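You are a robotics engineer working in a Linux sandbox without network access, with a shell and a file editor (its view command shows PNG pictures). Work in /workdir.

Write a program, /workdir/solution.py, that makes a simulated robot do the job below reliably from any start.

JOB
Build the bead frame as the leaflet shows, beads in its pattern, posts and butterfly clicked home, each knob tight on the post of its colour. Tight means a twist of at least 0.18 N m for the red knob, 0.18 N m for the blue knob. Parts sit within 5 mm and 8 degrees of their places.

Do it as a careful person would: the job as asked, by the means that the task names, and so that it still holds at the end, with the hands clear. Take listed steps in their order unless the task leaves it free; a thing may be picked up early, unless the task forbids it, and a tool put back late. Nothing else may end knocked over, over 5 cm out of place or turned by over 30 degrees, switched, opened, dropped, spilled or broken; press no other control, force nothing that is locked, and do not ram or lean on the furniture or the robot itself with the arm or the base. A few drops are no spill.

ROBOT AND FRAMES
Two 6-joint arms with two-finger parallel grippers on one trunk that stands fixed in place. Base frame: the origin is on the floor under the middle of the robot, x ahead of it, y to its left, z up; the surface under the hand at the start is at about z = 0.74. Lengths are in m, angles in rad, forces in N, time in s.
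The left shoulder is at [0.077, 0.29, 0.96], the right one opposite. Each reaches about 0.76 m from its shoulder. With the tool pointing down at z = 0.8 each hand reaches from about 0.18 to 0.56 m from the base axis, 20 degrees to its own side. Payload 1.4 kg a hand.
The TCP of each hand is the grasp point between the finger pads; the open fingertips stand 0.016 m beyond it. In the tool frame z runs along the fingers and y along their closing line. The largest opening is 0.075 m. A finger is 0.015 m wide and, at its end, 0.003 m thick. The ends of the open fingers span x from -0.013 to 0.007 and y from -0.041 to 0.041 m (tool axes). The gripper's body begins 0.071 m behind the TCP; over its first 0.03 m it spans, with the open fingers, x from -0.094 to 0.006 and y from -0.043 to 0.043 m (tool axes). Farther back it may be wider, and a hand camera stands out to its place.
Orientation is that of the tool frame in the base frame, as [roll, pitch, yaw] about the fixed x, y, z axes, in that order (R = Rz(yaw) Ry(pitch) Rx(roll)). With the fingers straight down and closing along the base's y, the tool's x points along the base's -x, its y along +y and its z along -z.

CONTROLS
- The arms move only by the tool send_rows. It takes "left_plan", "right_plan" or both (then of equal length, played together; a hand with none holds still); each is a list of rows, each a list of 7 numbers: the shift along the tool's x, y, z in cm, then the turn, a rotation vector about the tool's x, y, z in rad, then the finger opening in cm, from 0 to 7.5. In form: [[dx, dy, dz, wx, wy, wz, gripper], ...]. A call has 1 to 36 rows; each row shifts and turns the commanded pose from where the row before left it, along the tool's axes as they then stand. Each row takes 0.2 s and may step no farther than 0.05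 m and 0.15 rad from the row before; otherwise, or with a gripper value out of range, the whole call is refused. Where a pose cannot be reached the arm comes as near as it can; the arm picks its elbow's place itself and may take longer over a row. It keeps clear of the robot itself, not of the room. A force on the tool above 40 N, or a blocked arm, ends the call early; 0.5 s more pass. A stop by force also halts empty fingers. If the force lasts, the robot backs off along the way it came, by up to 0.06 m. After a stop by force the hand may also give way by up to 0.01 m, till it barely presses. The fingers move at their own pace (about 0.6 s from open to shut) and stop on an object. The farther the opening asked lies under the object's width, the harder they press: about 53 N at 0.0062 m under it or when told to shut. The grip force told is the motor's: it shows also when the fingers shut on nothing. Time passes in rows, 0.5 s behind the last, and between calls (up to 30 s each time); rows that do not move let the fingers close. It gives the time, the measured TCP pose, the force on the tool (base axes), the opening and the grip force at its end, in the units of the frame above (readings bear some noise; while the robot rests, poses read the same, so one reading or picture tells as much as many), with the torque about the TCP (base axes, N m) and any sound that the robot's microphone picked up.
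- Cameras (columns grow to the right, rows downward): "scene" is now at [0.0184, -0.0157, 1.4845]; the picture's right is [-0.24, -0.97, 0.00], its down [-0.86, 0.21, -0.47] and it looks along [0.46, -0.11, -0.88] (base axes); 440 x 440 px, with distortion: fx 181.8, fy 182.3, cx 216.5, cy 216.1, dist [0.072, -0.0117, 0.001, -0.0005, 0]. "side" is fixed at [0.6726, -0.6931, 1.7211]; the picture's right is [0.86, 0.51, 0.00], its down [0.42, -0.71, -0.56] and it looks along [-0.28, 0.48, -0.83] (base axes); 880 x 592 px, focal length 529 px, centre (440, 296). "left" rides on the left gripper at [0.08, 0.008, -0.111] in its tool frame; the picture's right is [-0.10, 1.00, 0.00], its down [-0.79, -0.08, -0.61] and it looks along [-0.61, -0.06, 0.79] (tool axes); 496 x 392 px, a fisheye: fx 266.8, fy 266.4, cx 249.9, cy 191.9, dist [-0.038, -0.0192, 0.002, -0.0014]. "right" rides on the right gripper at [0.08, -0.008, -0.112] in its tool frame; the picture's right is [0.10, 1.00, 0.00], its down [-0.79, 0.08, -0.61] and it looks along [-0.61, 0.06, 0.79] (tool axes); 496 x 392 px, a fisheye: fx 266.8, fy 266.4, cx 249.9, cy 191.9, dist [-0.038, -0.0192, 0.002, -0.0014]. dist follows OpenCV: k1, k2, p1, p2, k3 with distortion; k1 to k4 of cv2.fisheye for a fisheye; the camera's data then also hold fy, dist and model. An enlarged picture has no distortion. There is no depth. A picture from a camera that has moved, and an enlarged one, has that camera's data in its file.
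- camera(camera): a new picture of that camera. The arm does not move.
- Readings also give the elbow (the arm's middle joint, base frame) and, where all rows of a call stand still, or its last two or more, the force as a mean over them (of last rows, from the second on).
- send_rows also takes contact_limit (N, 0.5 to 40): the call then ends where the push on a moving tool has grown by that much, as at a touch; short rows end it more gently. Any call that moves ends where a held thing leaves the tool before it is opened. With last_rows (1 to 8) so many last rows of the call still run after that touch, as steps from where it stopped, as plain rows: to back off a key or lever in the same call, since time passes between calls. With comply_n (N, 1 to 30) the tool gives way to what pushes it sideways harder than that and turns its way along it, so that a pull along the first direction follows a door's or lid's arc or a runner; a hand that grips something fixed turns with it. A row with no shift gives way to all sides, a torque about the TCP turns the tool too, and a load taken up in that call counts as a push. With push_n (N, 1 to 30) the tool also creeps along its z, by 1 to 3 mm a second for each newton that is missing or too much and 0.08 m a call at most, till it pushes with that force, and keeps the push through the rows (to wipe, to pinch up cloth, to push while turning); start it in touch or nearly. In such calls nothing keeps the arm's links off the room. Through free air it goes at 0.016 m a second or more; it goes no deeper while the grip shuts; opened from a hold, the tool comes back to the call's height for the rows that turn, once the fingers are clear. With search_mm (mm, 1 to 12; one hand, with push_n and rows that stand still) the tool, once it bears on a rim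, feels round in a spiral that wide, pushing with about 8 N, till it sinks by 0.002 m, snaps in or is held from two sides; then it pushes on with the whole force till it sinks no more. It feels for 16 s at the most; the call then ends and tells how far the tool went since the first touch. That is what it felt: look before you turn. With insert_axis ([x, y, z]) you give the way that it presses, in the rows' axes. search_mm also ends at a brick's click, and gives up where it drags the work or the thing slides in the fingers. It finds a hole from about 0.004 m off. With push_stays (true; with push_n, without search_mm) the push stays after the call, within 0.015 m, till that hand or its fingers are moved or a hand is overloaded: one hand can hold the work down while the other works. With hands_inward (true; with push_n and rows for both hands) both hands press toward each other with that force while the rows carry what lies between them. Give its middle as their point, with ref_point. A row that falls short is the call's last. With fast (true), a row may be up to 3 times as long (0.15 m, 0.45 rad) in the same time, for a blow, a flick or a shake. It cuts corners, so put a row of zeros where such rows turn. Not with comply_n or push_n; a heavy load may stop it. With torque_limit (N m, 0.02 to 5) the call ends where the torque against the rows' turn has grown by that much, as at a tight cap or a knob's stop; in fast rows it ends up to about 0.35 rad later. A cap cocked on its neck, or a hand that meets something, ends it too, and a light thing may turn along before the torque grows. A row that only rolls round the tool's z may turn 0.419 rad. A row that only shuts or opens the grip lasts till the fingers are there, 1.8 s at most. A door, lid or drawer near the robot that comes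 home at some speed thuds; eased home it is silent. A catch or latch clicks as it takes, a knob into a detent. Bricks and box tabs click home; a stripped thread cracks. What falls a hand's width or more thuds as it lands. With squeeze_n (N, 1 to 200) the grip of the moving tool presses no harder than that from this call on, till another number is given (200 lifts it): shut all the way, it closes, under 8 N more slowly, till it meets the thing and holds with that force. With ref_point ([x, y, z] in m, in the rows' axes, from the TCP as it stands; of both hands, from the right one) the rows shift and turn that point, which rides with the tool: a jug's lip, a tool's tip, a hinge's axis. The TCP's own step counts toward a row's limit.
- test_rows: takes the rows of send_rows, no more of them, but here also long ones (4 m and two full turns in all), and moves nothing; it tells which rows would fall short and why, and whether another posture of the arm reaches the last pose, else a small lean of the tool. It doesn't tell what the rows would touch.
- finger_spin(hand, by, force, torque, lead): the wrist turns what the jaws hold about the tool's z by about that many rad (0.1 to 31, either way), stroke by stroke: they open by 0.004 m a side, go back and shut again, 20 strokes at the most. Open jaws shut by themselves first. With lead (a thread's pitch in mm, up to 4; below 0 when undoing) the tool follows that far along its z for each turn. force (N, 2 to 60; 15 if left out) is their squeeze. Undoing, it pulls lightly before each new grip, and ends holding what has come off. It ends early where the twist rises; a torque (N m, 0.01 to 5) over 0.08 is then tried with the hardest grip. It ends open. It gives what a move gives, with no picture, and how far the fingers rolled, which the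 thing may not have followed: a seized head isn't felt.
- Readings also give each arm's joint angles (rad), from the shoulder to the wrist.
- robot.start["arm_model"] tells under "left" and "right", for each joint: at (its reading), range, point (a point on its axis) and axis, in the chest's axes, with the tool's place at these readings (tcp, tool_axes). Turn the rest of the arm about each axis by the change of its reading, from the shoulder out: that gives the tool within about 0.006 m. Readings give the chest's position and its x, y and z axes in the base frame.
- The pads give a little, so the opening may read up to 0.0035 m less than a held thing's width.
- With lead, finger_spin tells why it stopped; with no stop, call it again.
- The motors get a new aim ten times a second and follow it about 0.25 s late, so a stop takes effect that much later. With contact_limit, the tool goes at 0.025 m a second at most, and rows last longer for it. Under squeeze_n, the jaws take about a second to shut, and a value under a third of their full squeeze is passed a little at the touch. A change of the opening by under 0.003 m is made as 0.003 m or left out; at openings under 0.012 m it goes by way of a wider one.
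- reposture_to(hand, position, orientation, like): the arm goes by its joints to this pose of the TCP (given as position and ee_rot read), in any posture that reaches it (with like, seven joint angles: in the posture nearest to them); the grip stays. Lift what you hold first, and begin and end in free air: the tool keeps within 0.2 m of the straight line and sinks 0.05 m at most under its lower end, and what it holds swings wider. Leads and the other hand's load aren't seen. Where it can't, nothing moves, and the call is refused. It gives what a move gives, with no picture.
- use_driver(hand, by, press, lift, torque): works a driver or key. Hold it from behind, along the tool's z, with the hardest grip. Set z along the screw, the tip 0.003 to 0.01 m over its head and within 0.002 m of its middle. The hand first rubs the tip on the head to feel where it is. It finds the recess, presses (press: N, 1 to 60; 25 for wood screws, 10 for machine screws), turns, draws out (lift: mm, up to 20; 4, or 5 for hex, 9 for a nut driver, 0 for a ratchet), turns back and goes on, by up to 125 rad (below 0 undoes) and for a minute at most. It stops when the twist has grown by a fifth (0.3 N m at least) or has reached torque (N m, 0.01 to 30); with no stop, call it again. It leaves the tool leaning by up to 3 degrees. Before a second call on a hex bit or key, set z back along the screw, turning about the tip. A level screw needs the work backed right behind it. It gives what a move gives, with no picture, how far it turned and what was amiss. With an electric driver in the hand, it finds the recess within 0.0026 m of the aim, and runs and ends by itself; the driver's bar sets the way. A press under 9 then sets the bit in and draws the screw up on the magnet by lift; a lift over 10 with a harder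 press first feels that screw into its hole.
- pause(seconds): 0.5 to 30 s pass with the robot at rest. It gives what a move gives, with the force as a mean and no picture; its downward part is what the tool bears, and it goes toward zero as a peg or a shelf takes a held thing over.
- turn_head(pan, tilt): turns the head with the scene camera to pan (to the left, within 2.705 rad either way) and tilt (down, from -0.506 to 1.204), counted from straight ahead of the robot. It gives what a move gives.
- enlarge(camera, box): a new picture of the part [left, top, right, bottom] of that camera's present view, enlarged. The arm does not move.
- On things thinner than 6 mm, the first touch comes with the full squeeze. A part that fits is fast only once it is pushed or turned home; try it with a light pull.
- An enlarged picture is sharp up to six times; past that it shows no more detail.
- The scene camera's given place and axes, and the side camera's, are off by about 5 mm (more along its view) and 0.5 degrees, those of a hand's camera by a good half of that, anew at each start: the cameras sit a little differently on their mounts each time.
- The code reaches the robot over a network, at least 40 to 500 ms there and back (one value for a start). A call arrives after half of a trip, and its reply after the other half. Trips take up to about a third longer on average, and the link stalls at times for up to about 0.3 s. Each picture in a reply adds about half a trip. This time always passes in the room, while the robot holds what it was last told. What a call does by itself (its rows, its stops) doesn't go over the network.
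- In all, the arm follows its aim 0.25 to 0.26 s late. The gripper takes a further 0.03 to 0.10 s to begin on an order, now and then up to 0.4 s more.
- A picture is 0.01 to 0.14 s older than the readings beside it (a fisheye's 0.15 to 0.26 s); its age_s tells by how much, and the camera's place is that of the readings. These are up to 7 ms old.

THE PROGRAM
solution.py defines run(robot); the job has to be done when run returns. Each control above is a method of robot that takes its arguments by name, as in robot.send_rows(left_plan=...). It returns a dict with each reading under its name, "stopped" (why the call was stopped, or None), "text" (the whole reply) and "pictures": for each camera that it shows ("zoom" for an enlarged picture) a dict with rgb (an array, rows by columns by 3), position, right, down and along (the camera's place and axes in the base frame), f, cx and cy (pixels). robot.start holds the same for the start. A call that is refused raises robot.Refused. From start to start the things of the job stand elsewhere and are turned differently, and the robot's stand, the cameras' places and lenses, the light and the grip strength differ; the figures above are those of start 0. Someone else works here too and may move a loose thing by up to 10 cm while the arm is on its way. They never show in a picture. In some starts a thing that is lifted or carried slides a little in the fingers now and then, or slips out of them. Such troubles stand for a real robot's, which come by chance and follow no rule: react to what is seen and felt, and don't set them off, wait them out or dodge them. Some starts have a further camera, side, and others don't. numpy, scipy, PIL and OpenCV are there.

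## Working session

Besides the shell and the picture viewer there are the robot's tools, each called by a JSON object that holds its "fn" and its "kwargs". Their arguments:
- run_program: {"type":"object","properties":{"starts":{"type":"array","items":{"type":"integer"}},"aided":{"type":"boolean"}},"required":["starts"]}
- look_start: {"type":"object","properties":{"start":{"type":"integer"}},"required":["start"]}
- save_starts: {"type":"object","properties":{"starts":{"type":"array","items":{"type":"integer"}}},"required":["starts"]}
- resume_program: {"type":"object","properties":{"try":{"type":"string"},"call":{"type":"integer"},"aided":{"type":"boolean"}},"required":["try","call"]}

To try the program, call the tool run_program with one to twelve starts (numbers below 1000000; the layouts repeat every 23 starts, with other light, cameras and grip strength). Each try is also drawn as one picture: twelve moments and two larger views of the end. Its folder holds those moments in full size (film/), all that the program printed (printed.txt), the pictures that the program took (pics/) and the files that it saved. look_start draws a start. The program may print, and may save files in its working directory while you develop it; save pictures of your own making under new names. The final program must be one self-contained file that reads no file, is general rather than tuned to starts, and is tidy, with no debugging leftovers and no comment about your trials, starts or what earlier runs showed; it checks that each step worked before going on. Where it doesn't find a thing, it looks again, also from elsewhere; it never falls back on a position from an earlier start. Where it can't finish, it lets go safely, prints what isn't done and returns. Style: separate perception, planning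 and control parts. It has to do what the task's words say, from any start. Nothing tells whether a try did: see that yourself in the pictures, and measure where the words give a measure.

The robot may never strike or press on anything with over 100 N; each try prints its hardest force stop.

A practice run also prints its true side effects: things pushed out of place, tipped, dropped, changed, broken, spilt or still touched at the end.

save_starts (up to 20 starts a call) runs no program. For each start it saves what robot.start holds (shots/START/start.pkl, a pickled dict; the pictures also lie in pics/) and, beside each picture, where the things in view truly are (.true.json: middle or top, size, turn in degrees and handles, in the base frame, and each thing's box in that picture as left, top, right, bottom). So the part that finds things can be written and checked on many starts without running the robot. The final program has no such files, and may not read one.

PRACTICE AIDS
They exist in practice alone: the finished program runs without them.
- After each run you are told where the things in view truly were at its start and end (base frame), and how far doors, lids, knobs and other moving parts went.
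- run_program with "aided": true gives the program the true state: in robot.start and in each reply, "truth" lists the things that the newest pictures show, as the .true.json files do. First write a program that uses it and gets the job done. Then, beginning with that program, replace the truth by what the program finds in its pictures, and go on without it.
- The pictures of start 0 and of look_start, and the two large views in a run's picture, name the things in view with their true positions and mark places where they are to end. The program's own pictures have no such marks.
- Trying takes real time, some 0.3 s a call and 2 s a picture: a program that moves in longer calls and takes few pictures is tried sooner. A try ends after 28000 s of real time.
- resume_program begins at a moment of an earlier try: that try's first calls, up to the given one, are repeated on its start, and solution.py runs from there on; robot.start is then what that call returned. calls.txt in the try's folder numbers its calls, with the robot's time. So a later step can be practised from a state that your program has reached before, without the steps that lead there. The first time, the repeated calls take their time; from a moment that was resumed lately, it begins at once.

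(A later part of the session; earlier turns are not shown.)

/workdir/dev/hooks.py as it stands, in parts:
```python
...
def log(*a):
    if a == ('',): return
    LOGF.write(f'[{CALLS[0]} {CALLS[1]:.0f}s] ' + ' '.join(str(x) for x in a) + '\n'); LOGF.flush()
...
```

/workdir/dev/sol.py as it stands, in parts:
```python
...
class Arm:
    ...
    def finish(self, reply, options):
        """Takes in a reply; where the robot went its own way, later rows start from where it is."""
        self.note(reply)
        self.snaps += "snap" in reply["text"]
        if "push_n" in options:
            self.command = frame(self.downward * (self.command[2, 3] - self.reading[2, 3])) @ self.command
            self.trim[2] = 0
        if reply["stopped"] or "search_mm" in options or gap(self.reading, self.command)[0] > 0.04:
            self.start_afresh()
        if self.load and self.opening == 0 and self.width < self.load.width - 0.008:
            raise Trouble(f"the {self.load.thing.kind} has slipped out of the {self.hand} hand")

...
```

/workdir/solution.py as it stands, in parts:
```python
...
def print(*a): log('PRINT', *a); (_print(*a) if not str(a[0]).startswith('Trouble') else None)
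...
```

View /tmp/m1.png

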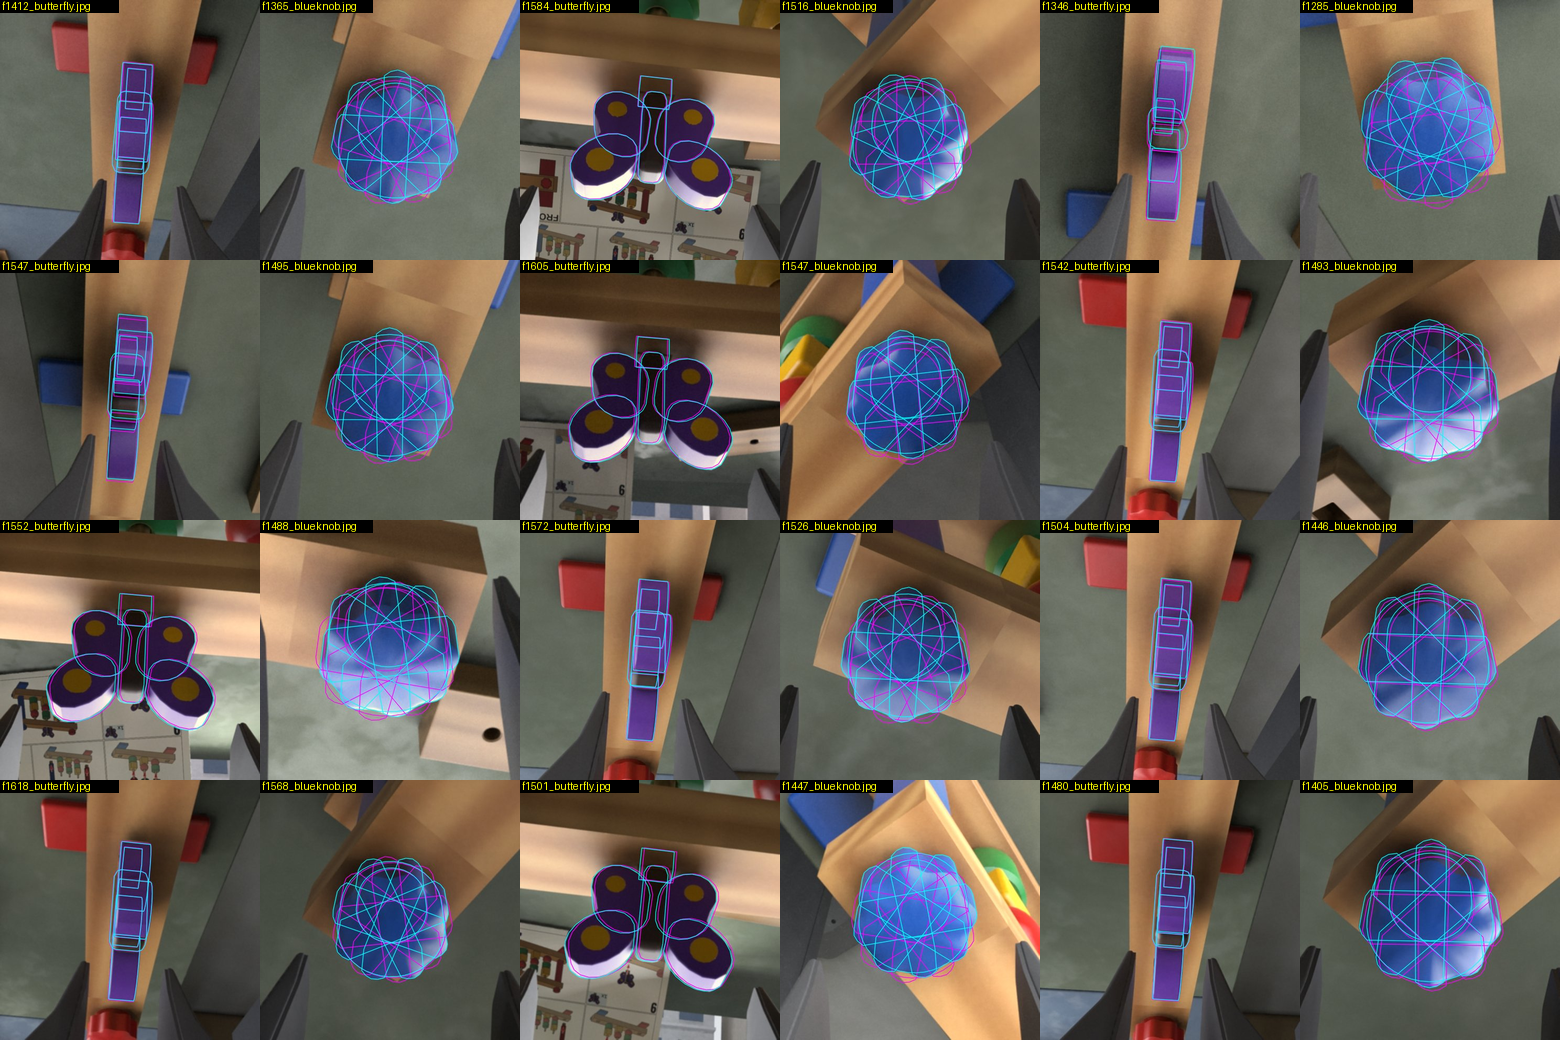

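```bash
cd /workdir; ./build.sh; cp solution.py /tmp/clean_050.py; wc -l solution.py; grep -n "log(\|mm(\|traceback\|print(" solution.py | cut -c1-140; python3 - <<'E'
import ast,re,collections
s=open('/workdir/solution.py').read(); t=ast.parse(s)
words=collections.Counter(re.findall(r'[A-Za-z_]\w*',s))
for n in ast.walk(t):
    if isinstance(n,(ast.FunctionDef,ast.ClassDef)) and words[n.name]<2: print('unused def',n.name)
    if isinstance(n,ast.Assign):
        for x in ast.walk(n):
            if isinstance(x,ast.Name) and isinstance(x.ctx,ast.Store) and words[x.id]<2: print('unused name',x.id,x.lineno)
            if isinstance(x,ast.Attribute) and isinstance(x.ctx,ast.Store) and words[x.attr]<2: print('unused attr',x.attr,x.lineno)
    if isinstance(n,(ast.Import,ast.ImportFrom)):
        for a in n.names:
            if words[a.asname or a.name]<2: print('unused import',a.name)
for f in ast.walk(t):
    if isinstance(f,ast.FunctionDef):
        st=collections.Counter(x.id for x in ast.walk(f) if isinstance(x,ast.Name) and isinstance(x.ctx,ast.Store))
        ld={x.id for x in ast.walk(f) if isinstance(x,ast.Name) and isinstance(x.ctx,ast.Load)}
        for k in list(st)+[a.arg for a in f.args.args]:
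            if k not in ld and k not in('_','self'): print('unused local',f.name,k)
L=s.split('\n'); print(sum(len(l)>130 for l in L),'lines >130;',sum(len(l)>120 for l in L),'>120; max',max(map(len,L)))
E
cat src/a_geometry.py | head -40
```

```text
3009 solution.py
958:    shade, seen = np.log(level_map(view, view.rgb, TABLE) + 8), level_map(view, view.valid, TABLE) > 0.99
2565:                print(f"Trouble: {trouble}.")
2998:                print(f"Trouble: {trouble}.")
3000:        print("Not built in: " + ", ".join(left) + "." if left else "The bead frame is built.")
3008:        print(f"Giving up: {trouble}.")
19 lines >130; 83 >120; max 150
"""Builds the bead frame with a two-armed robot.

The file has these parts: geometry, the shapes of the parts, the model of the robot,
perception, planning, control, and the job itself.
"""
import functools
import itertools

import cv2
import numpy as np
from scipy.linalg import eigh
from scipy.optimize import least_squares
from scipy.sparse.csgraph import dijkstra
from scipy.spatial import ConvexHull
from scipy.spatial.transform import Rotation

# ======================================================================================
# Geometry. A pose is a 4 x 4 matrix; lengths are in metres and angles in radians.
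# ======================================================================================

TABLE = 0.74
X, Y, Z = np.eye(3)
DEG = np.pi / 180


def frame(position=(0, 0, 0), axes=np.eye(3)):
    pose = np.eye(4)
    pose[:3, :3] = axes
    pose[:3, 3] = position
    return pose


def shift(x=0.0, y=0.0, z=0.0):
    return frame((x, y, z))


def turn(vector):
    return frame(axes=cv2.Rodrigues(np.asarray(vector, float))[0])
```

```bash
cd /workdir; cat src/b_parts.py; sed -n '1,60p' src/c_robot.py
```

```text
# ======================================================================================
# The parts. Each has its origin at the middle of its foot, z up, x along its length.
# ======================================================================================

ROD_PLACES = (-0.064, 0.0, 0.064)       # along the base, from its red end
POST_PLACES = {"red": -0.135, "blue": 0.135}
BASE_TOP, BEAD_HEIGHT, ROD_LENGTH, ROD_DEPTH = 0.044, 0.035, 0.162, 0.023
TENON, POST_TOP, STUD_TOP, RAIL_HEIGHT, KNOB_HEIGHT, PEG = 0.022, 0.149, 0.189, 0.028, 0.021, 0.010
STAND_TOP = 0.030
STAND_DEPTH = {"rod": 0.024, "red post": TENON, "blue post": TENON, "butterfly": PEG}
BEAD_COLOURS = {"ball": "red", "cube": "yellow", "drum": "green"}


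class Shape:
    """What is known about one kind of part.

    holes: (centre, outward axis, radius) of the dark openings; a radius below zero marks a place that has none.
    pinches: (point, closing axis, width, cost) of the ways to hold it.
    order: how many equal places it has in a full turn about z; two_ended: alike upside down.
    rests: the turns under which it lies still on the table.
    marks: flat dark openings whose outlines show in close-ups.
    ends: solids whose colours alone tell its pose from the same turned by reversal.
    """

    def __init__(self, solids, holes=(), pinches=(), order=1, two_ended=False, rests=((0, 0, 0),), marks=(), ends=(), reversal=None):
        self.solids, self.holes, self.pinches, self.order = solids, holes, pinches, order
        self.ends, self.reversal = ends, reversal
        self.details = solids + list(marks)
        self.corners = np.vstack([solid.corners for solid in solids])
        self.centre = (self.corners.min(0) + self.corners.max(0)) / 2
        self.radius = np.linalg.norm(self.corners - self.centre, axis=1).max()
        self.tall, self.bar = self.centre[2] > 0.05, self.corners[:, 0].max() > 0.15
        self.skin = skin(solids, 0.008) if pinches else None
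        flips = [np.eye(4)] + [shift(z=2 * self.centre[2]) @ turn(X * np.pi)] * two_ended
        self.twins = np.array([flip @ turn(Z * 2 * np.pi * i / order) for flip in flips for i in range(order)])
        self.rests = []
        for vector in rests:
            pose = turn(np.array(vector) * DEG) @ frame(-self.centre)
            self.rests.append(shift(z=-apply(pose, self.corners)[:, 2].min()) @ pose)


def across(count, height, width, cost=0.0):
    """Pinches through the z axis, evenly spread over a half turn."""
    return [(Z * height, np.array([np.cos(a), np.sin(a), 0]), width, cost) for a in np.arange(count) * np.pi / count]


def along_bar(places, height, width):
    return [(np.array([x, 0, height]), Y, width, 12 * abs(x)) for x in places]


def bead_shape(solid, width, order):
    bore = [(Z * BEAD_HEIGHT, Z, 0.0065), (Z * 0, -Z, 0.0065)]
    pinches = across(min(order // 2, 12), BEAD_HEIGHT / 2, width) + across(min(order // 2, 12), 0.025, width, 1.0)
    pinches += [(np.array([0, 0, BEAD_HEIGHT / 2]), Z, BEAD_HEIGHT, 3.0)]
    return Shape([solid], bore, pinches, order, True, [(0, 0, 0), (0, 90, 0)])


def post_shape(colour):
    """Its glossy top mirrors the room, so it counts as having no colour."""
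    solids = [block(Z * (TENON + POST_TOP - 0.010) / 2, (0.026, 0.026, POST_TOP - 0.010 - TENON), colour, 0.003),
              block(Z * (POST_TOP - 0.007), (0.026, 0.026, 0.014)),
              block(Z * TENON / 2, (0.018, 0.018, TENON)),
              turned([(0.004, POST_TOP), (0.004, STUD_TOP)], sides=12)]
    pinches = across(2, 0.136, 0.026) + across(2, 0.120, 0.026, 0.3) + across(2, 0.095, 0.026, 0.6)
    return Shape(solids, (), pinches, 4, rests=[(0, 0, 0), (0, 90, 0)], ends=[Solid(solids[2].corners, "wood")],
                 reversal=shift(z=TENON + POST_TOP) @ turn(X * np.pi))


def knob_shape(colour):
    heights = (0.0076, KNOB_HEIGHT)
    angles = np.linspace(-13, 13, 5) * DEG
    lobe = (0.0166 + 0.0011 * np.cos(8 * angles)) * np.exp(1j * angles)
    lobes = [Solid([(p.real, p.imag, z) for p in np.r_[lobe, -lobe] * 1j ** (i / 2) for z in heights], colour)
             for i in range(4)]
    solids = [turned([(0.0158, z) for z in heights], colour)] + lobes + [turned([(0.011, 0), (0.011, 0.0076)], colour)]
    return Shape(solids, [(Z * 0, -Z, 0.004)], across(12, 0.015, 0.034), 8, rests=[(0, 0, 0), (180, 0, 0), (0, 90, 0)])


def butterfly_shape():
    def wing(middle, long, short, slope, side):
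        angles = np.arange(20) * np.pi / 10
        rim = middle + (long * np.cos(angles) + 1j * short * np.sin(angles)) * np.exp(1j * slope * DEG)
        return Solid([(side * p.real, y, PEG + p.imag) for p in rim for y in (-0.0057, 0.0057)], "purple")

    ovals = [(0.0193 + 0.0368j, 0.0148, 0.0104, 43), (0.0136 + 0.0144j, 0.0131, 0.0112, -52)]
    solids = [wing(*oval, side) for oval in ovals for side in (-1, 1)]
    solids += [block(Z * (PEG + 0.0195), (0.010, 0.015, 0.039), None, 0.003), block(Z * PEG / 2, (0.014, 0.008, PEG))]
    pinches = [(Z * (PEG + 0.028), Y, 0.015, 0.0), (Z * (PEG + 0.040), X, 0.064, 1.0)]
    return Shape(solids, (), pinches, 2, rests=[(0, 0, 0), (90, 0, 0)])


def make_shapes():
    ball = [(np.sqrt(0.0215 ** 2 - z * z), z + BEAD_HEIGHT / 2) for z in 0.0215 * np.sin(np.linspace(-0.951, 0.951, 13))]
    drum = [(0.018, 0), (0.021, 0.003), (0.021, 0.032), (0.018, BEAD_HEIGHT)]
    rod = [(0.004, 0), (0.005, 0.001), (0.005, ROD_LENGTH - 0.001), (0.004, ROD_LENGTH)]
    feet = [block((x, 0, 0.006), (0.048, 0.15, 0.012), colour, 0.0035) for colour, x in POST_PLACES.items()]
    rail_holes = [(np.array([x, 0, RAIL_HEIGHT]), Z, -0.005 if abs(x) == 0.064 else 0.004) for x in (-0.135, *ROD_PLACES, 0.135)]
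    rail_holes += [(X * x, -Z, 0.005) for x in (-0.135, *ROD_PLACES, 0.135)]
    rail_marks = [turned([(0.0045, RAIL_HEIGHT)], "dark", X * x, 20) for x in POST_PLACES.values()]
    rail_marks += [block(Z * RAIL_HEIGHT, (0.0145, 0.0085, 0), "dark")]
    shapes = {
        "base": Shape([block(Z * 0.028, (0.34, 0.05, 0.032), "wood", 0.002)] + feet,
                      pinches=along_bar((0, -0.03, 0.03, -0.06, 0.06), 0.033, 0.05), ends=feet, reversal=turn(Z * np.pi)),
        "stand": Shape([block(Z * STAND_TOP / 2, (0.21, 0.06, STAND_TOP), "wood")],
                       pinches=along_bar((0, -0.03, 0.03), 0.021, 0.06), order=2),
        "rail": Shape([block(Z * RAIL_HEIGHT / 2, (0.316, 0.04, RAIL_HEIGHT), "wood")], rail_holes,
                      along_bar((0, -0.03, 0.03, -0.06, 0.06), 0.019, 0.04), 2,
                      rests=[(0, 0, 0), (90, 0, 0), (180, 0, 0)], marks=rail_marks),
        "rod": Shape([turned(rod, "wood", sides=24)], (),
                     [pinch for z, cost in ((0.112, 0), (0.081, 0.3), (0.05, 0)) for pinch in across(12, z, 0.010, cost)],
                     24, True, [(0, 90, 0)]),
        "ball": bead_shape(turned(ball, "red"), 0.043, 24),
        "drum": bead_shape(turned(drum, "green"), 0.042, 24),
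        "cube": bead_shape(block(Z * BEAD_HEIGHT / 2, (BEAD_HEIGHT,) * 3, "yellow", 0.003), BEAD_HEIGHT, 4),
        "butterfly": butterfly_shape(),
    }
    for colour in POST_PLACES:
        shapes[colour + " post"] = post_shape(colour)
        shapes[colour + " knob"] = knob_shape(colour)
    return shapes


SHAPES = make_shapes()
KIT = {"base": 1, "rail": 1, "stand": 2, "red post": 1, "blue post": 1, "butterfly": 1, "rod": 3,
       "cube": 3, "drum": 3, "ball": 3, "red knob": 1, "blue knob": 1}

SHEET = (0.420, 0.297)                   # the leaflet leans back on a prop; x points into it
SHEET_POSE = shift(z=0.005) @ turn(Y * 30 * DEG)
SHAPES["leaflet"] = Shape([Solid([(x, y * SHEET[0] / 2, z) for x, z in ((0, 0), (0, 0.005), (0.149, 0.263), (0.19, 0))
                                  for y in (-1, 1)])])


class Thing:
    """A part on the table, in a hand, or built in (then seat is its pose on the base).

    It is not sure while only a look from afar has told on which side it lies, and faint where the head cannot make it out.
    """

    def __init__(self, kind, pose):
        self.kind, self.shape, self.pose, self.seat = kind, SHAPES[kind], pose, None
        self.merit, self.sure, self.faint, self.failed_grasps = 1.0, True, False, []

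    @property
    def centre(self):
        return apply(self.pose, self.shape.centre)

    def bodies(self):
        return [(self.pose, solid) for solid in self.shape.solids]


def bodies_of(things):
    return [body for thing in things for body in thing.bodies()]
# ======================================================================================
# The model of the robot.
# ======================================================================================

SIDES = {"left": -1, "right": 1}
DOWN = np.diag([-1.0, 1.0, -1.0])
UPPER_ARM, FOREARM, WRIST_DROP = 0.264, np.array([0.245, 0, 0.06]), 0.074
STRAIGHT = np.arctan2(FOREARM[2], FOREARM[0])        # the elbow's angle when the arm is stretched out
WRIST_TO_TCP = np.array([0.044, 0, 0.1663])
JOINT_RANGE = np.array([[-1.7, 1.7], [-0.6, 2.059], [0.30, 2.6], [-1.536, 1.536], [0.035, 3.107], [-2.059, 2.059]])
STIFFNESS = np.array([400, 400, 400, 11, 11, 9])     # of the joints, in N m per radian
PARKED = np.array([-1.6, -0.1, 1.75, 1.4, 1.57, 0.0])
WAITING = np.array([-0.35, -0.05, 1.7, 1.2, 1.57, 0.0])
HEAD = (-0.15, 1.0)                      # pan and tilt that show the whole table
HOME = np.array([0.0, 0.26, 1.64, 1.24, 1.57, 0.0])
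WIDEST, FINGERTIP = 0.075, 0.016
CAMERA_PLACE = np.array([0.08, 0, -0.111])
BUMPER = block((0.058, 0, 0.838), (0.316, 0.984, 0.04))          # the robot keeps its hands out of this, by their readings


def shoulder(hand):
    return np.array([0.06, -0.3 * SIDES[hand], 0.96])


def spins(axis, angles):
    """Rotation matrices about the x, y or z axis (0, 1, 2) for an array of angles."""
    i, j = (axis + 1) % 3, (axis + 2) % 3
    axes = np.zeros(np.shape(angles) + (3, 3))
    axes[..., axis, axis] = 1
    axes[..., i, i] = axes[..., j, j] = np.cos(angles)
    axes[..., j, i] = np.sin(angles)
    axes[..., i, j] = -np.sin(angles)
    return axes


def forward(hand, joints):
    """Tool poses for joint angles, and the places of the shoulder, elbow, forearm's end, wrist and wrist motor."""
    side, q = SIDES[hand], np.moveaxis(np.asarray(joints, float), -1, 0)
    plane = spins(2, side * q[0])
    root = shoulder(hand) + 0.02 * plane[..., 0]
    elbow = root + UPPER_ARM * (plane @ spins(1, q[1]))[..., 2]
    end = elbow + plane @ spins(1, q[1] + q[2] - np.pi / 2) @ FOREARM
    link = plane @ spins(1, q[1] + q[2] + q[3] - np.pi)
    wrist = end - WRIST_DROP * link[..., 2]
    tool = np.zeros(q.shape[1:] + (4, 4))
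    tool[..., :3, :3] = link @ spins(0, side * (np.pi / 2 - q[4])) @ spins(2, -side * q[5]) @ DOWN
    tool[..., :3, 3] = wrist + tool[..., :3, :3] @ WRIST_TO_TCP
    tool[..., 3, 3] = 1
    return tool, (root, elbow, end, wrist, wrist + 0.065 * link[..., 0])


def solve_joints(hand, tools):
    """Joint angles for tool poses; out of reach, the elbow comes out straight and so out of range."""
    side = SIDES[hand]
    wrist = tools[..., :3, 3] - tools[..., :3, :3] @ WRIST_TO_TCP - shoulder(hand)
    azimuth = np.arctan2(wrist[..., 1], wrist[..., 0])
    m = spins(2, -azimuth) @ tools[..., :3, :3] @ DOWN
    pitch = np.arctan2(m[..., 0, 2], m[..., 2, 2])
    roll = -np.arcsin(np.clip(m[..., 1, 2], -1, 1))
    yaw = np.arctan2(m[..., 1, 0], m[..., 1, 1])
```

```bash
cd /workdir; for f in $(grep -l "slipped out" runs/*/log.txt); do echo "$(dirname $f | cut -c6-) $(grep -h 'slipped out' $f | head -2 | sed 's/PRINT Trouble: //; s/ has slipped out of the//' | tr '\n' ' ') => $(grep -h 'PRINT' $f | tail -1 | cut -c1-90)"; done; ls -d runs/*_start* | wc -l
```

```text
031_start0 [732 910s] the rail right hand.  => [1378 1762s] PRINT The bead frame is built.
038_start84 [200 340s] the base right hand.  => [1266 1660s] PRINT Not built in: blue knob, butterfly.
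042_start153 [961 1235s] the rail right hand.  => [1579 2143s] PRINT The bead frame is built.
043_start144 [1039 1176s] the red post right hand.  => [1427 1529s] PRINT Not built in: red post, blue post, rail, red knob, blue knob, butterfly
047_start168 [702 882s] the drum right hand.  => [1436 1800s] PRINT The bead frame is built.
048_start188 [816 1047s] the rail right hand.  => [1562 2056s] PRINT The bead frame is built.
050_start205 [221 297s] the base right hand.  => [1502 1755s] PRINT The bead frame is built.
147
```

```bash
cd /workdir; cat > dev/wrap.py <<'E'
"""wraps long lines inside brackets, keeping the AST"""
import ast,glob,io,tokenize,sys
LIM=120
def wrap_once(src):
    L=src.split('\n'); toks=list(tokenize.generate_tokens(io.StringIO(src).readline))
    stack=[]; cands={}; infs=0
    for a,b in zip(toks,toks[1:]):
        nm=tokenize.tok_name[a.type]
        if nm=='FSTRING_START': infs+=1
        if nm=='FSTRING_END': infs-=1
        if infs: continue
        if a.type==tokenize.OP and a.string in '([{': stack.append(b.start[1] if b.start[0]==a.start[0] and b.type!=tokenize.NL else None)
        elif a.type==tokenize.OP and a.string in ')]}': stack.pop()
        if stack and b.start[0]==a.end[0] and b.type not in (tokenize.NL,tokenize.COMMENT) and stack[-1] is not None:
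            pr={'for':0,'if':1,'or':2,'and':3,'else':4}.get(b.string) if b.type==tokenize.NAME else (5 if a.string==',' else 6 if b.string in('+','-','|','&','@','*') and a.end[1]<b.start[1] and a.type!=tokenize.OP or (b.string in ('+','|','&','@') and a.string in ')]') else None)
            if pr is not None: cands.setdefault(a.end[0],[]).append((len(stack),pr,a.end[1],b.start[1],stack[-1]))
    for i,l in enumerate(L,1):
        if len(l)>LIM and not l.lstrip().startswith('log('):
            ok=[c for c in cands.get(i,[]) if c[2]<=LIM and c[4]+len(l)-c[3]<=LIM and c[4]<c[3]-12 and len(l)-c[3]>6]
            if ok:
                d,pr,e,s,ind=min(ok,key=lambda c:(c[0],c[1],-c[2]))
                nxt=L[i] if i<len(L) else ''
                L[i-1:i]=[l[:e],' '*ind+l[s:]]
                return '\n'.join(L)
    return None
for f in sorted(glob.glob('/workdir/src/*.py')):
    s=s0=open(f).read()
    while (n:=wrap_once(s)): s=n
    assert ast.dump(ast.parse(s))==ast.dump(ast.parse(s0))
    open(f,'w').write(s)
    for i,l in enumerate(s.split('\n'),1):
        if len(l)>LIM and not l.lstrip().startswith('log('): print(f[13:14],i,l)
E
rm -rf /tmp/src_prewrap; cp -r src /tmp/src_prewrap; python3 dev/wrap.py; diff -r /tmp/src_prewrap src | grep '^>' | cut -c3-
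```

```text
b 25     def __init__(self, solids, holes=(), pinches=(), order=1, two_ended=False, rests=((0, 0, 0),), marks=(), ends=(), reversal=None):
b 140     It is not sure while only a look from afar has told on which side it lies, and faint where the head cannot make it out.
d 99         cut = corners[front] + (corners[back] - corners[front]) * (depth[front] / (depth[front] - depth[back]))[..., None]
d 258     Further unknowns for each view let the whole outline swell or shrink a little, as blur and shading make it, and shift
d 357     """The share of the visible face of the thing, or of these solids of it, that has its colour, and the share that is visible."""
e 92             merits.append(cv2.filter2D(filled, -1, inside / inside.sum() - rim / rim.sum(), borderType=cv2.BORDER_CONSTANT))
e 281             votes[index][k] = np.mean((np.cos(np.arctan2(y, x) - hue) > np.cos((22, 22, 45)[k] * DEG)) * (np.hypot(x, y) > 0.06))
f 243                 if Room(self.models[hand], self.others, width).clearance_at(lifted).min() < TIGHT or room.way_out(tool) is None:
f 391         sparse = shape.skin[np.unique(np.round(apply(poses[0], shape.skin)[:, :2] / 0.012), axis=0, return_index=True)[1]]
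f 442     """The goal of leaving a part at this pose; tipped, a squat one may also be let go aslant, to fall flat by itself."""
f 457     pose = frame(apply(pose, shape.centre)) @ turn(axis / np.sinc(np.arccos(min(up[2], 1)) / np.pi)) @ frame(axes=pose[:3, :3]) @ frame(-shape.centre)
f 462     """A transfer to a free place on the table from which the thing can go on to the goal, or at least nearer to that."""
f 493                 if then.transfer(goal, effort=80) or not righted and shape.radius < 0.05 and lean(rest) > 1 and then.transfer(upright, effort=80):
f 571             strokes = stick_strokes(thing, length, azimuth, load) if load else finger_strokes(thing, length, azimuth, hooks)
f 590     return thing.shape.radius < 0.05 and model.reach(thing.centre) > 0.67 and not rake(model, thing, low, hooks=(0.005,))
h 62         """Moves to a posture by a roomy way; failing that, it first edges out of where it is, then takes a narrow way."""
h 163         """A further part of this kind that the head makes out with so much merit and a hand's camera confirms, or None."""
h 241         """Fits solids to a new view, within the first of the doubts that will do, and then to close-ups if it is coarse.
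h 261         """Fits solids to close-ups, beginning at start and, if that does not do, at the pose that the doubt is about."""
h 301         """Measures how the load sits between the fingers. It may have swung about the pads, or slid, mostly downward."""
h 322         """A view of the thing from the head, set right by the top bar of the frame that it also shows; none if that is hidden."""
i 5 TWIST = 0.36                             # what a knob is tightened to: twice the twist asked for, as its reading is rough
i 139         return self.shift_thing(stopover(self.models, thing, self.others(thing), self.table, step.goal(self.site), built))
i 193         return Planner(self.models, load.thing, self.others(load.thing)).best_end(arm.hand, inverse(load.pose), load.width, goal)
i 211         return showing_pose(self.room(arm), tool, arm.load, self.others(arm.load.thing), self.base.pose, self.cameras.pose("scene"))
i 365         """Pushes harder and harder till the part is heard to snap in; false if it is not, or if it gives way sideways."""
i 472         """After a mishap with a part that was let go in its place: it counts as loose again if it turns up elsewhere."""
    ball = [(np.sqrt(0.0215 ** 2 - z * z), z + BEAD_HEIGHT / 2)
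            for z in 0.0215 * np.sin(np.linspace(-0.951, 0.951, 13))]
    rail_holes = [(np.array([x, 0, RAIL_HEIGHT]), Z, -0.005 if abs(x) == 0.064 else 0.004)
                  for x in (-0.135, *ROD_PLACES, 0.135)]
                      pinches=along_bar((0, -0.03, 0.03, -0.06, 0.06), 0.033,
                                        0.05), ends=feet, reversal=turn(Z * np.pi)),
                     [pinch for z, cost in ((0.112, 0), (0.081, 0.3), (0.05, 0))
                      for pinch in across(12, z, 0.010, cost)],
BUMPER = block((0.058, 0, 0.838),
               (0.316, 0.984, 0.04))          # the robot keeps its hands out of this, by their readings
    return np.stack([side * azimuth, lift, elbow, pitch + np.pi - lift - elbow, np.pi / 2 - side * roll,
                     -side * yaw], -1)
            fingers.append(Solid([(x, side * (opening / 2 + y), z) for x, z, thickness in part
                                  for y in (0, thickness)]))
        bodies.append((frame(a, np.c_[side, np.cross(axis, side), axis]), turned([(0.05, -0.04),
                                                                                  (0.05, length + 0.04)], sides=8)))
        clear &= ~hidden(view.eye, view.eye + 4 * (points - view.eye),
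                         [body for body in others if body[1].colour == solid.colour], 0.001)
                offsets, worth = nearest_edges(view, pixels + normals
                                               * (own @ amount[6:, None]), normals, colours, sheens, reach)
    return Fit(pose, worth.sum(), worth @ on_edge / worth.sum() - swollen, say
               @ on_edge / say.sum() - swollen, information,
            own = [(thing.pose, other)
                   for other in thing.shape.solids if other.colour != solid.colour and (other.colour or not solids)]
        fit = locate([view], solids, start, spread(start, (place, place, 0.001),
                                                   (0.002, 0.002, 0.12)), bodies_of(others))
ALOFT = np.array([[0.0, 1.3, 1.3, 1.57],
                  [0.3, 1.0, 0.9, 1.57]])         # middle joints that carry the hand over the frame
    return [nudged(foot, np.array([0, 0, height, 0.018 * np.sin(1.1 * i), 0.018 * np.cos(1.1 * i), 0]))
            @ inverse(foot) @ tool
        rises = np.maximum(0, TABLE + 0.0025
                           - tips)                             # that keep the fingertips off the table
                if Room(self.models[hand], self.others
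                        + [placed], opening_for(width, 0.005)).way_out(raised(tool, above), 0.01) is not None:
        costs[some] += np.maximum(*(strain(self.models[hand], raised(tools[some], h))
                                    for h in (goal.slide, goal.rise + 0.012)))
            costs[usable] += np.maximum(*(strain(self.models[hand], raised(tools[usable], h))
                                          for h in (0, lift_height(self.thing))))
    steps += [Step(colour + " knob", x, RAIL_SEAT + RAIL_HEIGHT, STUD_TOP - POST_TOP - RAIL_HEIGHT,
                   0.0075, slant=3 * DEG)
            costs += np.minimum(np.where((taking < 0.68) & (placing < 0.60), effort, np.inf).min(1),
                                1.5 + 3 * (thing.kind in STAND_DEPTH))
    costs[(edge < 0.012) | (in_way & fixed).any(1) | (posts.min(2).max(1) > KNOB_REACH)
          | (posts.min((1, 2)) < 0.22)] = np.inf
    return [(poses[i], [thing for thing, hit in zip(others, in_way[i]) if hit])
            for i in np.argsort(costs) if costs[i] < np.inf]
        tips = [frame(shape.centre) @ turn(axis * angle * DEG) @ frame(-shape.centre) for axis in (X, Y)
                for angle in (-22, 22)]
    for rest in sorted((rest for rest in shape.rests
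                        if lean(rest) < lean(thing.pose) + 0.5 or len(shape.rests) == 1), key=lean):
    corners = apply(thing.pose, thing.shape.solids[0].corners
                    if thing.shape.bar else thing.shape.corners) - thing.centre
    for hook, slant, roll in itertools.product(hooks, np.arange(44, 70, 3) * DEG, np.array([90, -90, 105, -105, 75,
                                                                                            -75]) * DEG):
        start = thing.centre + outward * (rim @ outward + hook / np.tan(slope)) + Z * (rim[2] + 0.003
                                                                                       - max(hook, 0.005))
        if floor.distances_to(thing.shape, np.array([frame(way * share) @ thing.pose
                                                     for share in (0.5, 0.75, 1)])).min() > 0.010:
            tools = [raised(tools[0], above * share)
                     for share in (1, 0.7, 0.4, 0.2)] + [*tools, raised(tools[-1], above)]
                if all(room.clearance_at(between(tool, aside @ tool, 4)).min() > 0.005
                       for tool in (tools[0], tools[-1])):
        shares.append((seen & ~hidden(cameras[i, :3, 3], points,
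                                      [(tools[i], s) for s in hand] + bodies_of(things))).mean())
        apart = np.min([np.linalg.norm((joints[good] - other) * (1, 1, 1, 1, 1, 0.5), axis=1) for other in chosen],
                       0) if chosen else 0
        best = np.argmax((2 * np.minimum(shares, 0.8) - 2 * distances[good] + np.minimum(apart, 1.0)) - 9
                         * (shares <= 0.3))
    for along, across in itertools.product((0, 0.05, -0.05)[:1 + 2 * ("post" in load.thing.kind)],
                                           (0, 0.04, -0.04, 0.065, -0.065)):
            foot = min(apply(place, solid.corners)[:, 2].min()
                       for place, solid in bodies) + TENON * ("post" in load.thing.kind)
        return {self.hand + "_plan": [[float(v) for v in (*step[:3, 3] * 100,
                                                          *rotation_vector(step[:3, :3]), self.opening * 100)]
        return {"push_n": force,
                "insert_axis": [float(v) for v in self.downward @ (self.command @ self.bracing)[:3, :3]]}
        rows = self.rows_through([before, *between(before, self.bracing,
                                                   3 + int(gap(before, self.bracing)[0] / 0.015))])
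            picture = self.robot.enlarge(camera=name, box=[int(v) for v in (*middle - half,
                                                                            *middle + half)])["pictures"]["zoom"]
        tiles = [box_corners((x, y, TABLE), (x + 0.42, y + 0.42, TABLE)) for x in (0.1, 0.5)
                 for y in (-1.0, -0.6, -0.2, 0.2)]
        pose, _ = find_leaflet(stitch([self.cameras.look("scene", tile) for tile in tiles], axes, 600, (450, 220),
                                      (850, 420)))
        halves = [apply(pose @ SHEET_POSE, box_corners((0, y, 0), (0, y + SHEET[0] / 2, SHEET[1])))
                  for y in (-SHEET[0] / 2, 0)]
                if thing is leaflet or thing in held or thing.faint and thing.sure
                or still_there(top, thing, self.others(thing))]
        unseen = np.where(hidden(self.cameras.pose("scene")[:3, 3], points, bodies + self.cameras.blinds("scene")),
                          1, 0.05)
                    unseen[(sample(view.valid, view.pixels(points)) > 0.99)
                           & ~hidden(view.eye, points, bodies + view.blinds)] *= 0.02
        pose = self.examine(arm.hand, thing, spread(thing.pose, (0.003, 0.003, 0.002),
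                                                    (0.006, 0.006, 0.06), pivot=thing.centre),
            spread(load.thing.pose, (aside, 0.001, down),
                   (0.008, swing, 0.008), axes, tool[:3, 3]) for aside, down, swing in (
        resting, hanging = (locate([view], stand.shape.solids, pose, spread(pose, [0.003] * 3,
                                                                            [tilt] * 3, pivot=arm.pose[:3, 3]), others)
        fit = fit_outline([view], bar.shape.details, bar.pose, spread(bar.pose, [0.003] * 3,
                                                                      [0.003] * 3), bodies_of(self.others(bar)))
        lowest = min(apply(tool, solid.corners)[:, 2].min()
                     for solid in gripper_solids(arm.width) + camera_solids(arm.hand))
        if not any(self.shift_thing(stopover(self.models, thing, self.others(thing), self.table, goal))
                   for thing in loose):
            sites = [site for site in building_sites(self.models, self.base, self.things, self.table)
                     if stuck.isdisjoint(site[1])]
            plans = plans or [plan for thing in loose
                              if (plan := Planner(self.models, thing, self.others(thing)).transfer(goal))]
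        pose = self.examine(aim.arm.hand, rod, spread(rod.pose, [0.0003] * 3,
                                                      (0.015, 0.015, 0.001), pivot=foot + Z * ROD_DEPTH / 2))
        height = planner.descent(arm.hand, inverse(load.pose), load.width, self.base.pose
                                 @ aim.seat, step.goal(self.base.pose))[1]
```

```bash
cd /workdir; rm -rf src; cp -r /tmp/src_prewrap src; rm dev/wrap.py; awk 'length>126 && $0 !~ /^ *log\(/ {print substr(FILENAME,5,1) FNR ":" $0}' src/*.py
```

```text
b25:    def __init__(self, solids, holes=(), pinches=(), order=1, two_ended=False, rests=((0, 0, 0),), marks=(), ends=(), reversal=None):
b97:    rail_holes = [(np.array([x, 0, RAIL_HEIGHT]), Z, -0.005 if abs(x) == 0.064 else 0.004) for x in (-0.135, *ROD_PLACES, 0.135)]
c187:        bodies.append((frame(a, np.c_[side, np.cross(axis, side), axis]), turned([(0.05, -0.04), (0.05, length + 0.04)], sides=8)))
d197:        clear &= ~hidden(view.eye, view.eye + 4 * (points - view.eye), [body for body in others if body[1].colour == solid.colour], 0.001)
d272:                offsets, worth = nearest_edges(view, pixels + normals * (own @ amount[6:, None]), normals, colours, sheens, reach)
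d354:    """The share of the visible face of the thing, or of these solids of it, that has its colour, and the share that is visible."""
d361:            own = [(thing.pose, other) for other in thing.shape.solids if other.colour != solid.colour and (other.colour or not solids)]
e280:            votes[index][k] = np.mean((np.cos(np.arctan2(y, x) - hue) > np.cos((22, 22, 45)[k] * DEG)) * (np.hypot(x, y) > 0.06))
f240:                if Room(self.models[hand], self.others, width).clearance_at(lifted).min() < TIGHT or room.way_out(tool) is None:
f258:                if Room(self.models[hand], self.others + [placed], opening_for(width, 0.005)).way_out(raised(tool, above), 0.01) is not None:
f268:        costs[some] += np.maximum(*(strain(self.models[hand], raised(tools[some], h)) for h in (goal.slide, goal.rise + 0.012)))
f278:            costs[usable] += np.maximum(*(strain(self.models[hand], raised(tools[usable], h)) for h in (0, lift_height(self.thing))))
f418:            costs += np.minimum(np.where((taking < 0.68) & (placing < 0.60), effort, np.inf).min(1), 1.5 + 3 * (thing.kind in STAND_DEPTH))
f420:    return [(poses[i], [thing for thing, hit in zip(others, in_way[i]) if hit]) for i in np.argsort(costs) if costs[i] < np.inf]
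f435:        tips = [frame(shape.centre) @ turn(axis * angle * DEG) @ frame(-shape.centre) for axis in (X, Y) for angle in (-22, 22)]
f446:    pose = frame(apply(pose, shape.centre)) @ turn(axis / np.sinc(np.arccos(min(up[2], 1)) / np.pi)) @ frame(axes=pose[:3, :3]) @ frame(-shape.centre)
f463:    for rest in sorted((rest for rest in shape.rests if lean(rest) < lean(thing.pose) + 0.5 or len(shape.rests) == 1), key=lean):
f481:                if then.transfer(goal, effort=80) or not righted and shape.radius < 0.05 and lean(rest) > 1 and then.transfer(upright, effort=80):
f517:    for hook, slant, roll in itertools.product(hooks, np.arange(44, 70, 3) * DEG, np.array([90, -90, 105, -105, 75, -75]) * DEG):
f554:        if floor.distances_to(thing.shape, np.array([frame(way * share) @ thing.pose for share in (0.5, 0.75, 1)])).min() > 0.010:
f605:        apart = np.min([np.linalg.norm((joints[good] - other) * (1, 1, 1, 1, 1, 0.5), axis=1) for other in chosen], 0) if chosen else 0
f615:    for along, across in itertools.product((0, 0.05, -0.05)[:1 + 2 * ("post" in load.thing.kind)], (0, 0.04, -0.04, 0.065, -0.065)):
f621:            foot = min(apply(place, solid.corners)[:, 2].min() for place, solid in bodies) + TENON * ("post" in load.thing.kind)
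g55:        return {self.hand + "_plan": [[float(v) for v in (*step[:3, 3] * 100, *rotation_vector(step[:3, :3]), self.opening * 100)]
g192:            picture = self.robot.enlarge(camera=name, box=[int(v) for v in (*middle - half, *middle + half)])["pictures"]["zoom"]
h110:        pose, _ = find_leaflet(stitch([self.cameras.look("scene", tile) for tile in tiles], axes, 600, (450, 220), (850, 420)))
h111:        halves = [apply(pose @ SHEET_POSE, box_corners((0, y, 0), (0, y + SHEET[0] / 2, SHEET[1]))) for y in (-SHEET[0] / 2, 0)]
h142:                if thing is leaflet or thing in held or thing.faint and thing.sure or still_there(top, thing, self.others(thing))]
h180:                    unseen[(sample(view.valid, view.pixels(points)) > 0.99) & ~hidden(view.eye, points, bodies + view.blinds)] *= 0.02
h277:        pose = self.examine(arm.hand, thing, spread(thing.pose, (0.003, 0.003, 0.002), (0.006, 0.006, 0.06), pivot=thing.centre),
h298:            spread(load.thing.pose, (aside, 0.001, down), (0.008, swing, 0.008), axes, tool[:3, 3]) for aside, down, swing in (
h308:        resting, hanging = (locate([view], stand.shape.solids, pose, spread(pose, [0.003] * 3, [tilt] * 3, pivot=arm.pose[:3, 3]), others)
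h313:        """A view of the thing from the head, set right by the top bar of the frame that it also shows; none if that is hidden."""
h316:        fit = fit_outline([view], bar.shape.details, bar.pose, spread(bar.pose, [0.003] * 3, [0.003] * 3), bodies_of(self.others(bar)))
i146:            sites = [site for site in building_sites(self.models, self.base, self.things, self.table) if stuck.isdisjoint(site[1])]
i180:            plans = plans or [plan for thing in loose if (plan := Planner(self.models, thing, self.others(thing)).transfer(goal))]
i190:        return Planner(self.models, load.thing, self.others(load.thing)).best_end(arm.hand, inverse(load.pose), load.width, goal)
i208:        return showing_pose(self.room(arm), tool, arm.load, self.others(arm.load.thing), self.base.pose, self.cameras.pose("scene"))
i243:        pose = self.examine(aim.arm.hand, rod, spread(rod.pose, [0.0003] * 3, (0.015, 0.015, 0.001), pivot=foot + Z * ROD_DEPTH / 2))
i334:        height = planner.descent(arm.hand, inverse(load.pose), load.width, self.base.pose @ aim.seat, step.goal(self.base.pose))[1]
```

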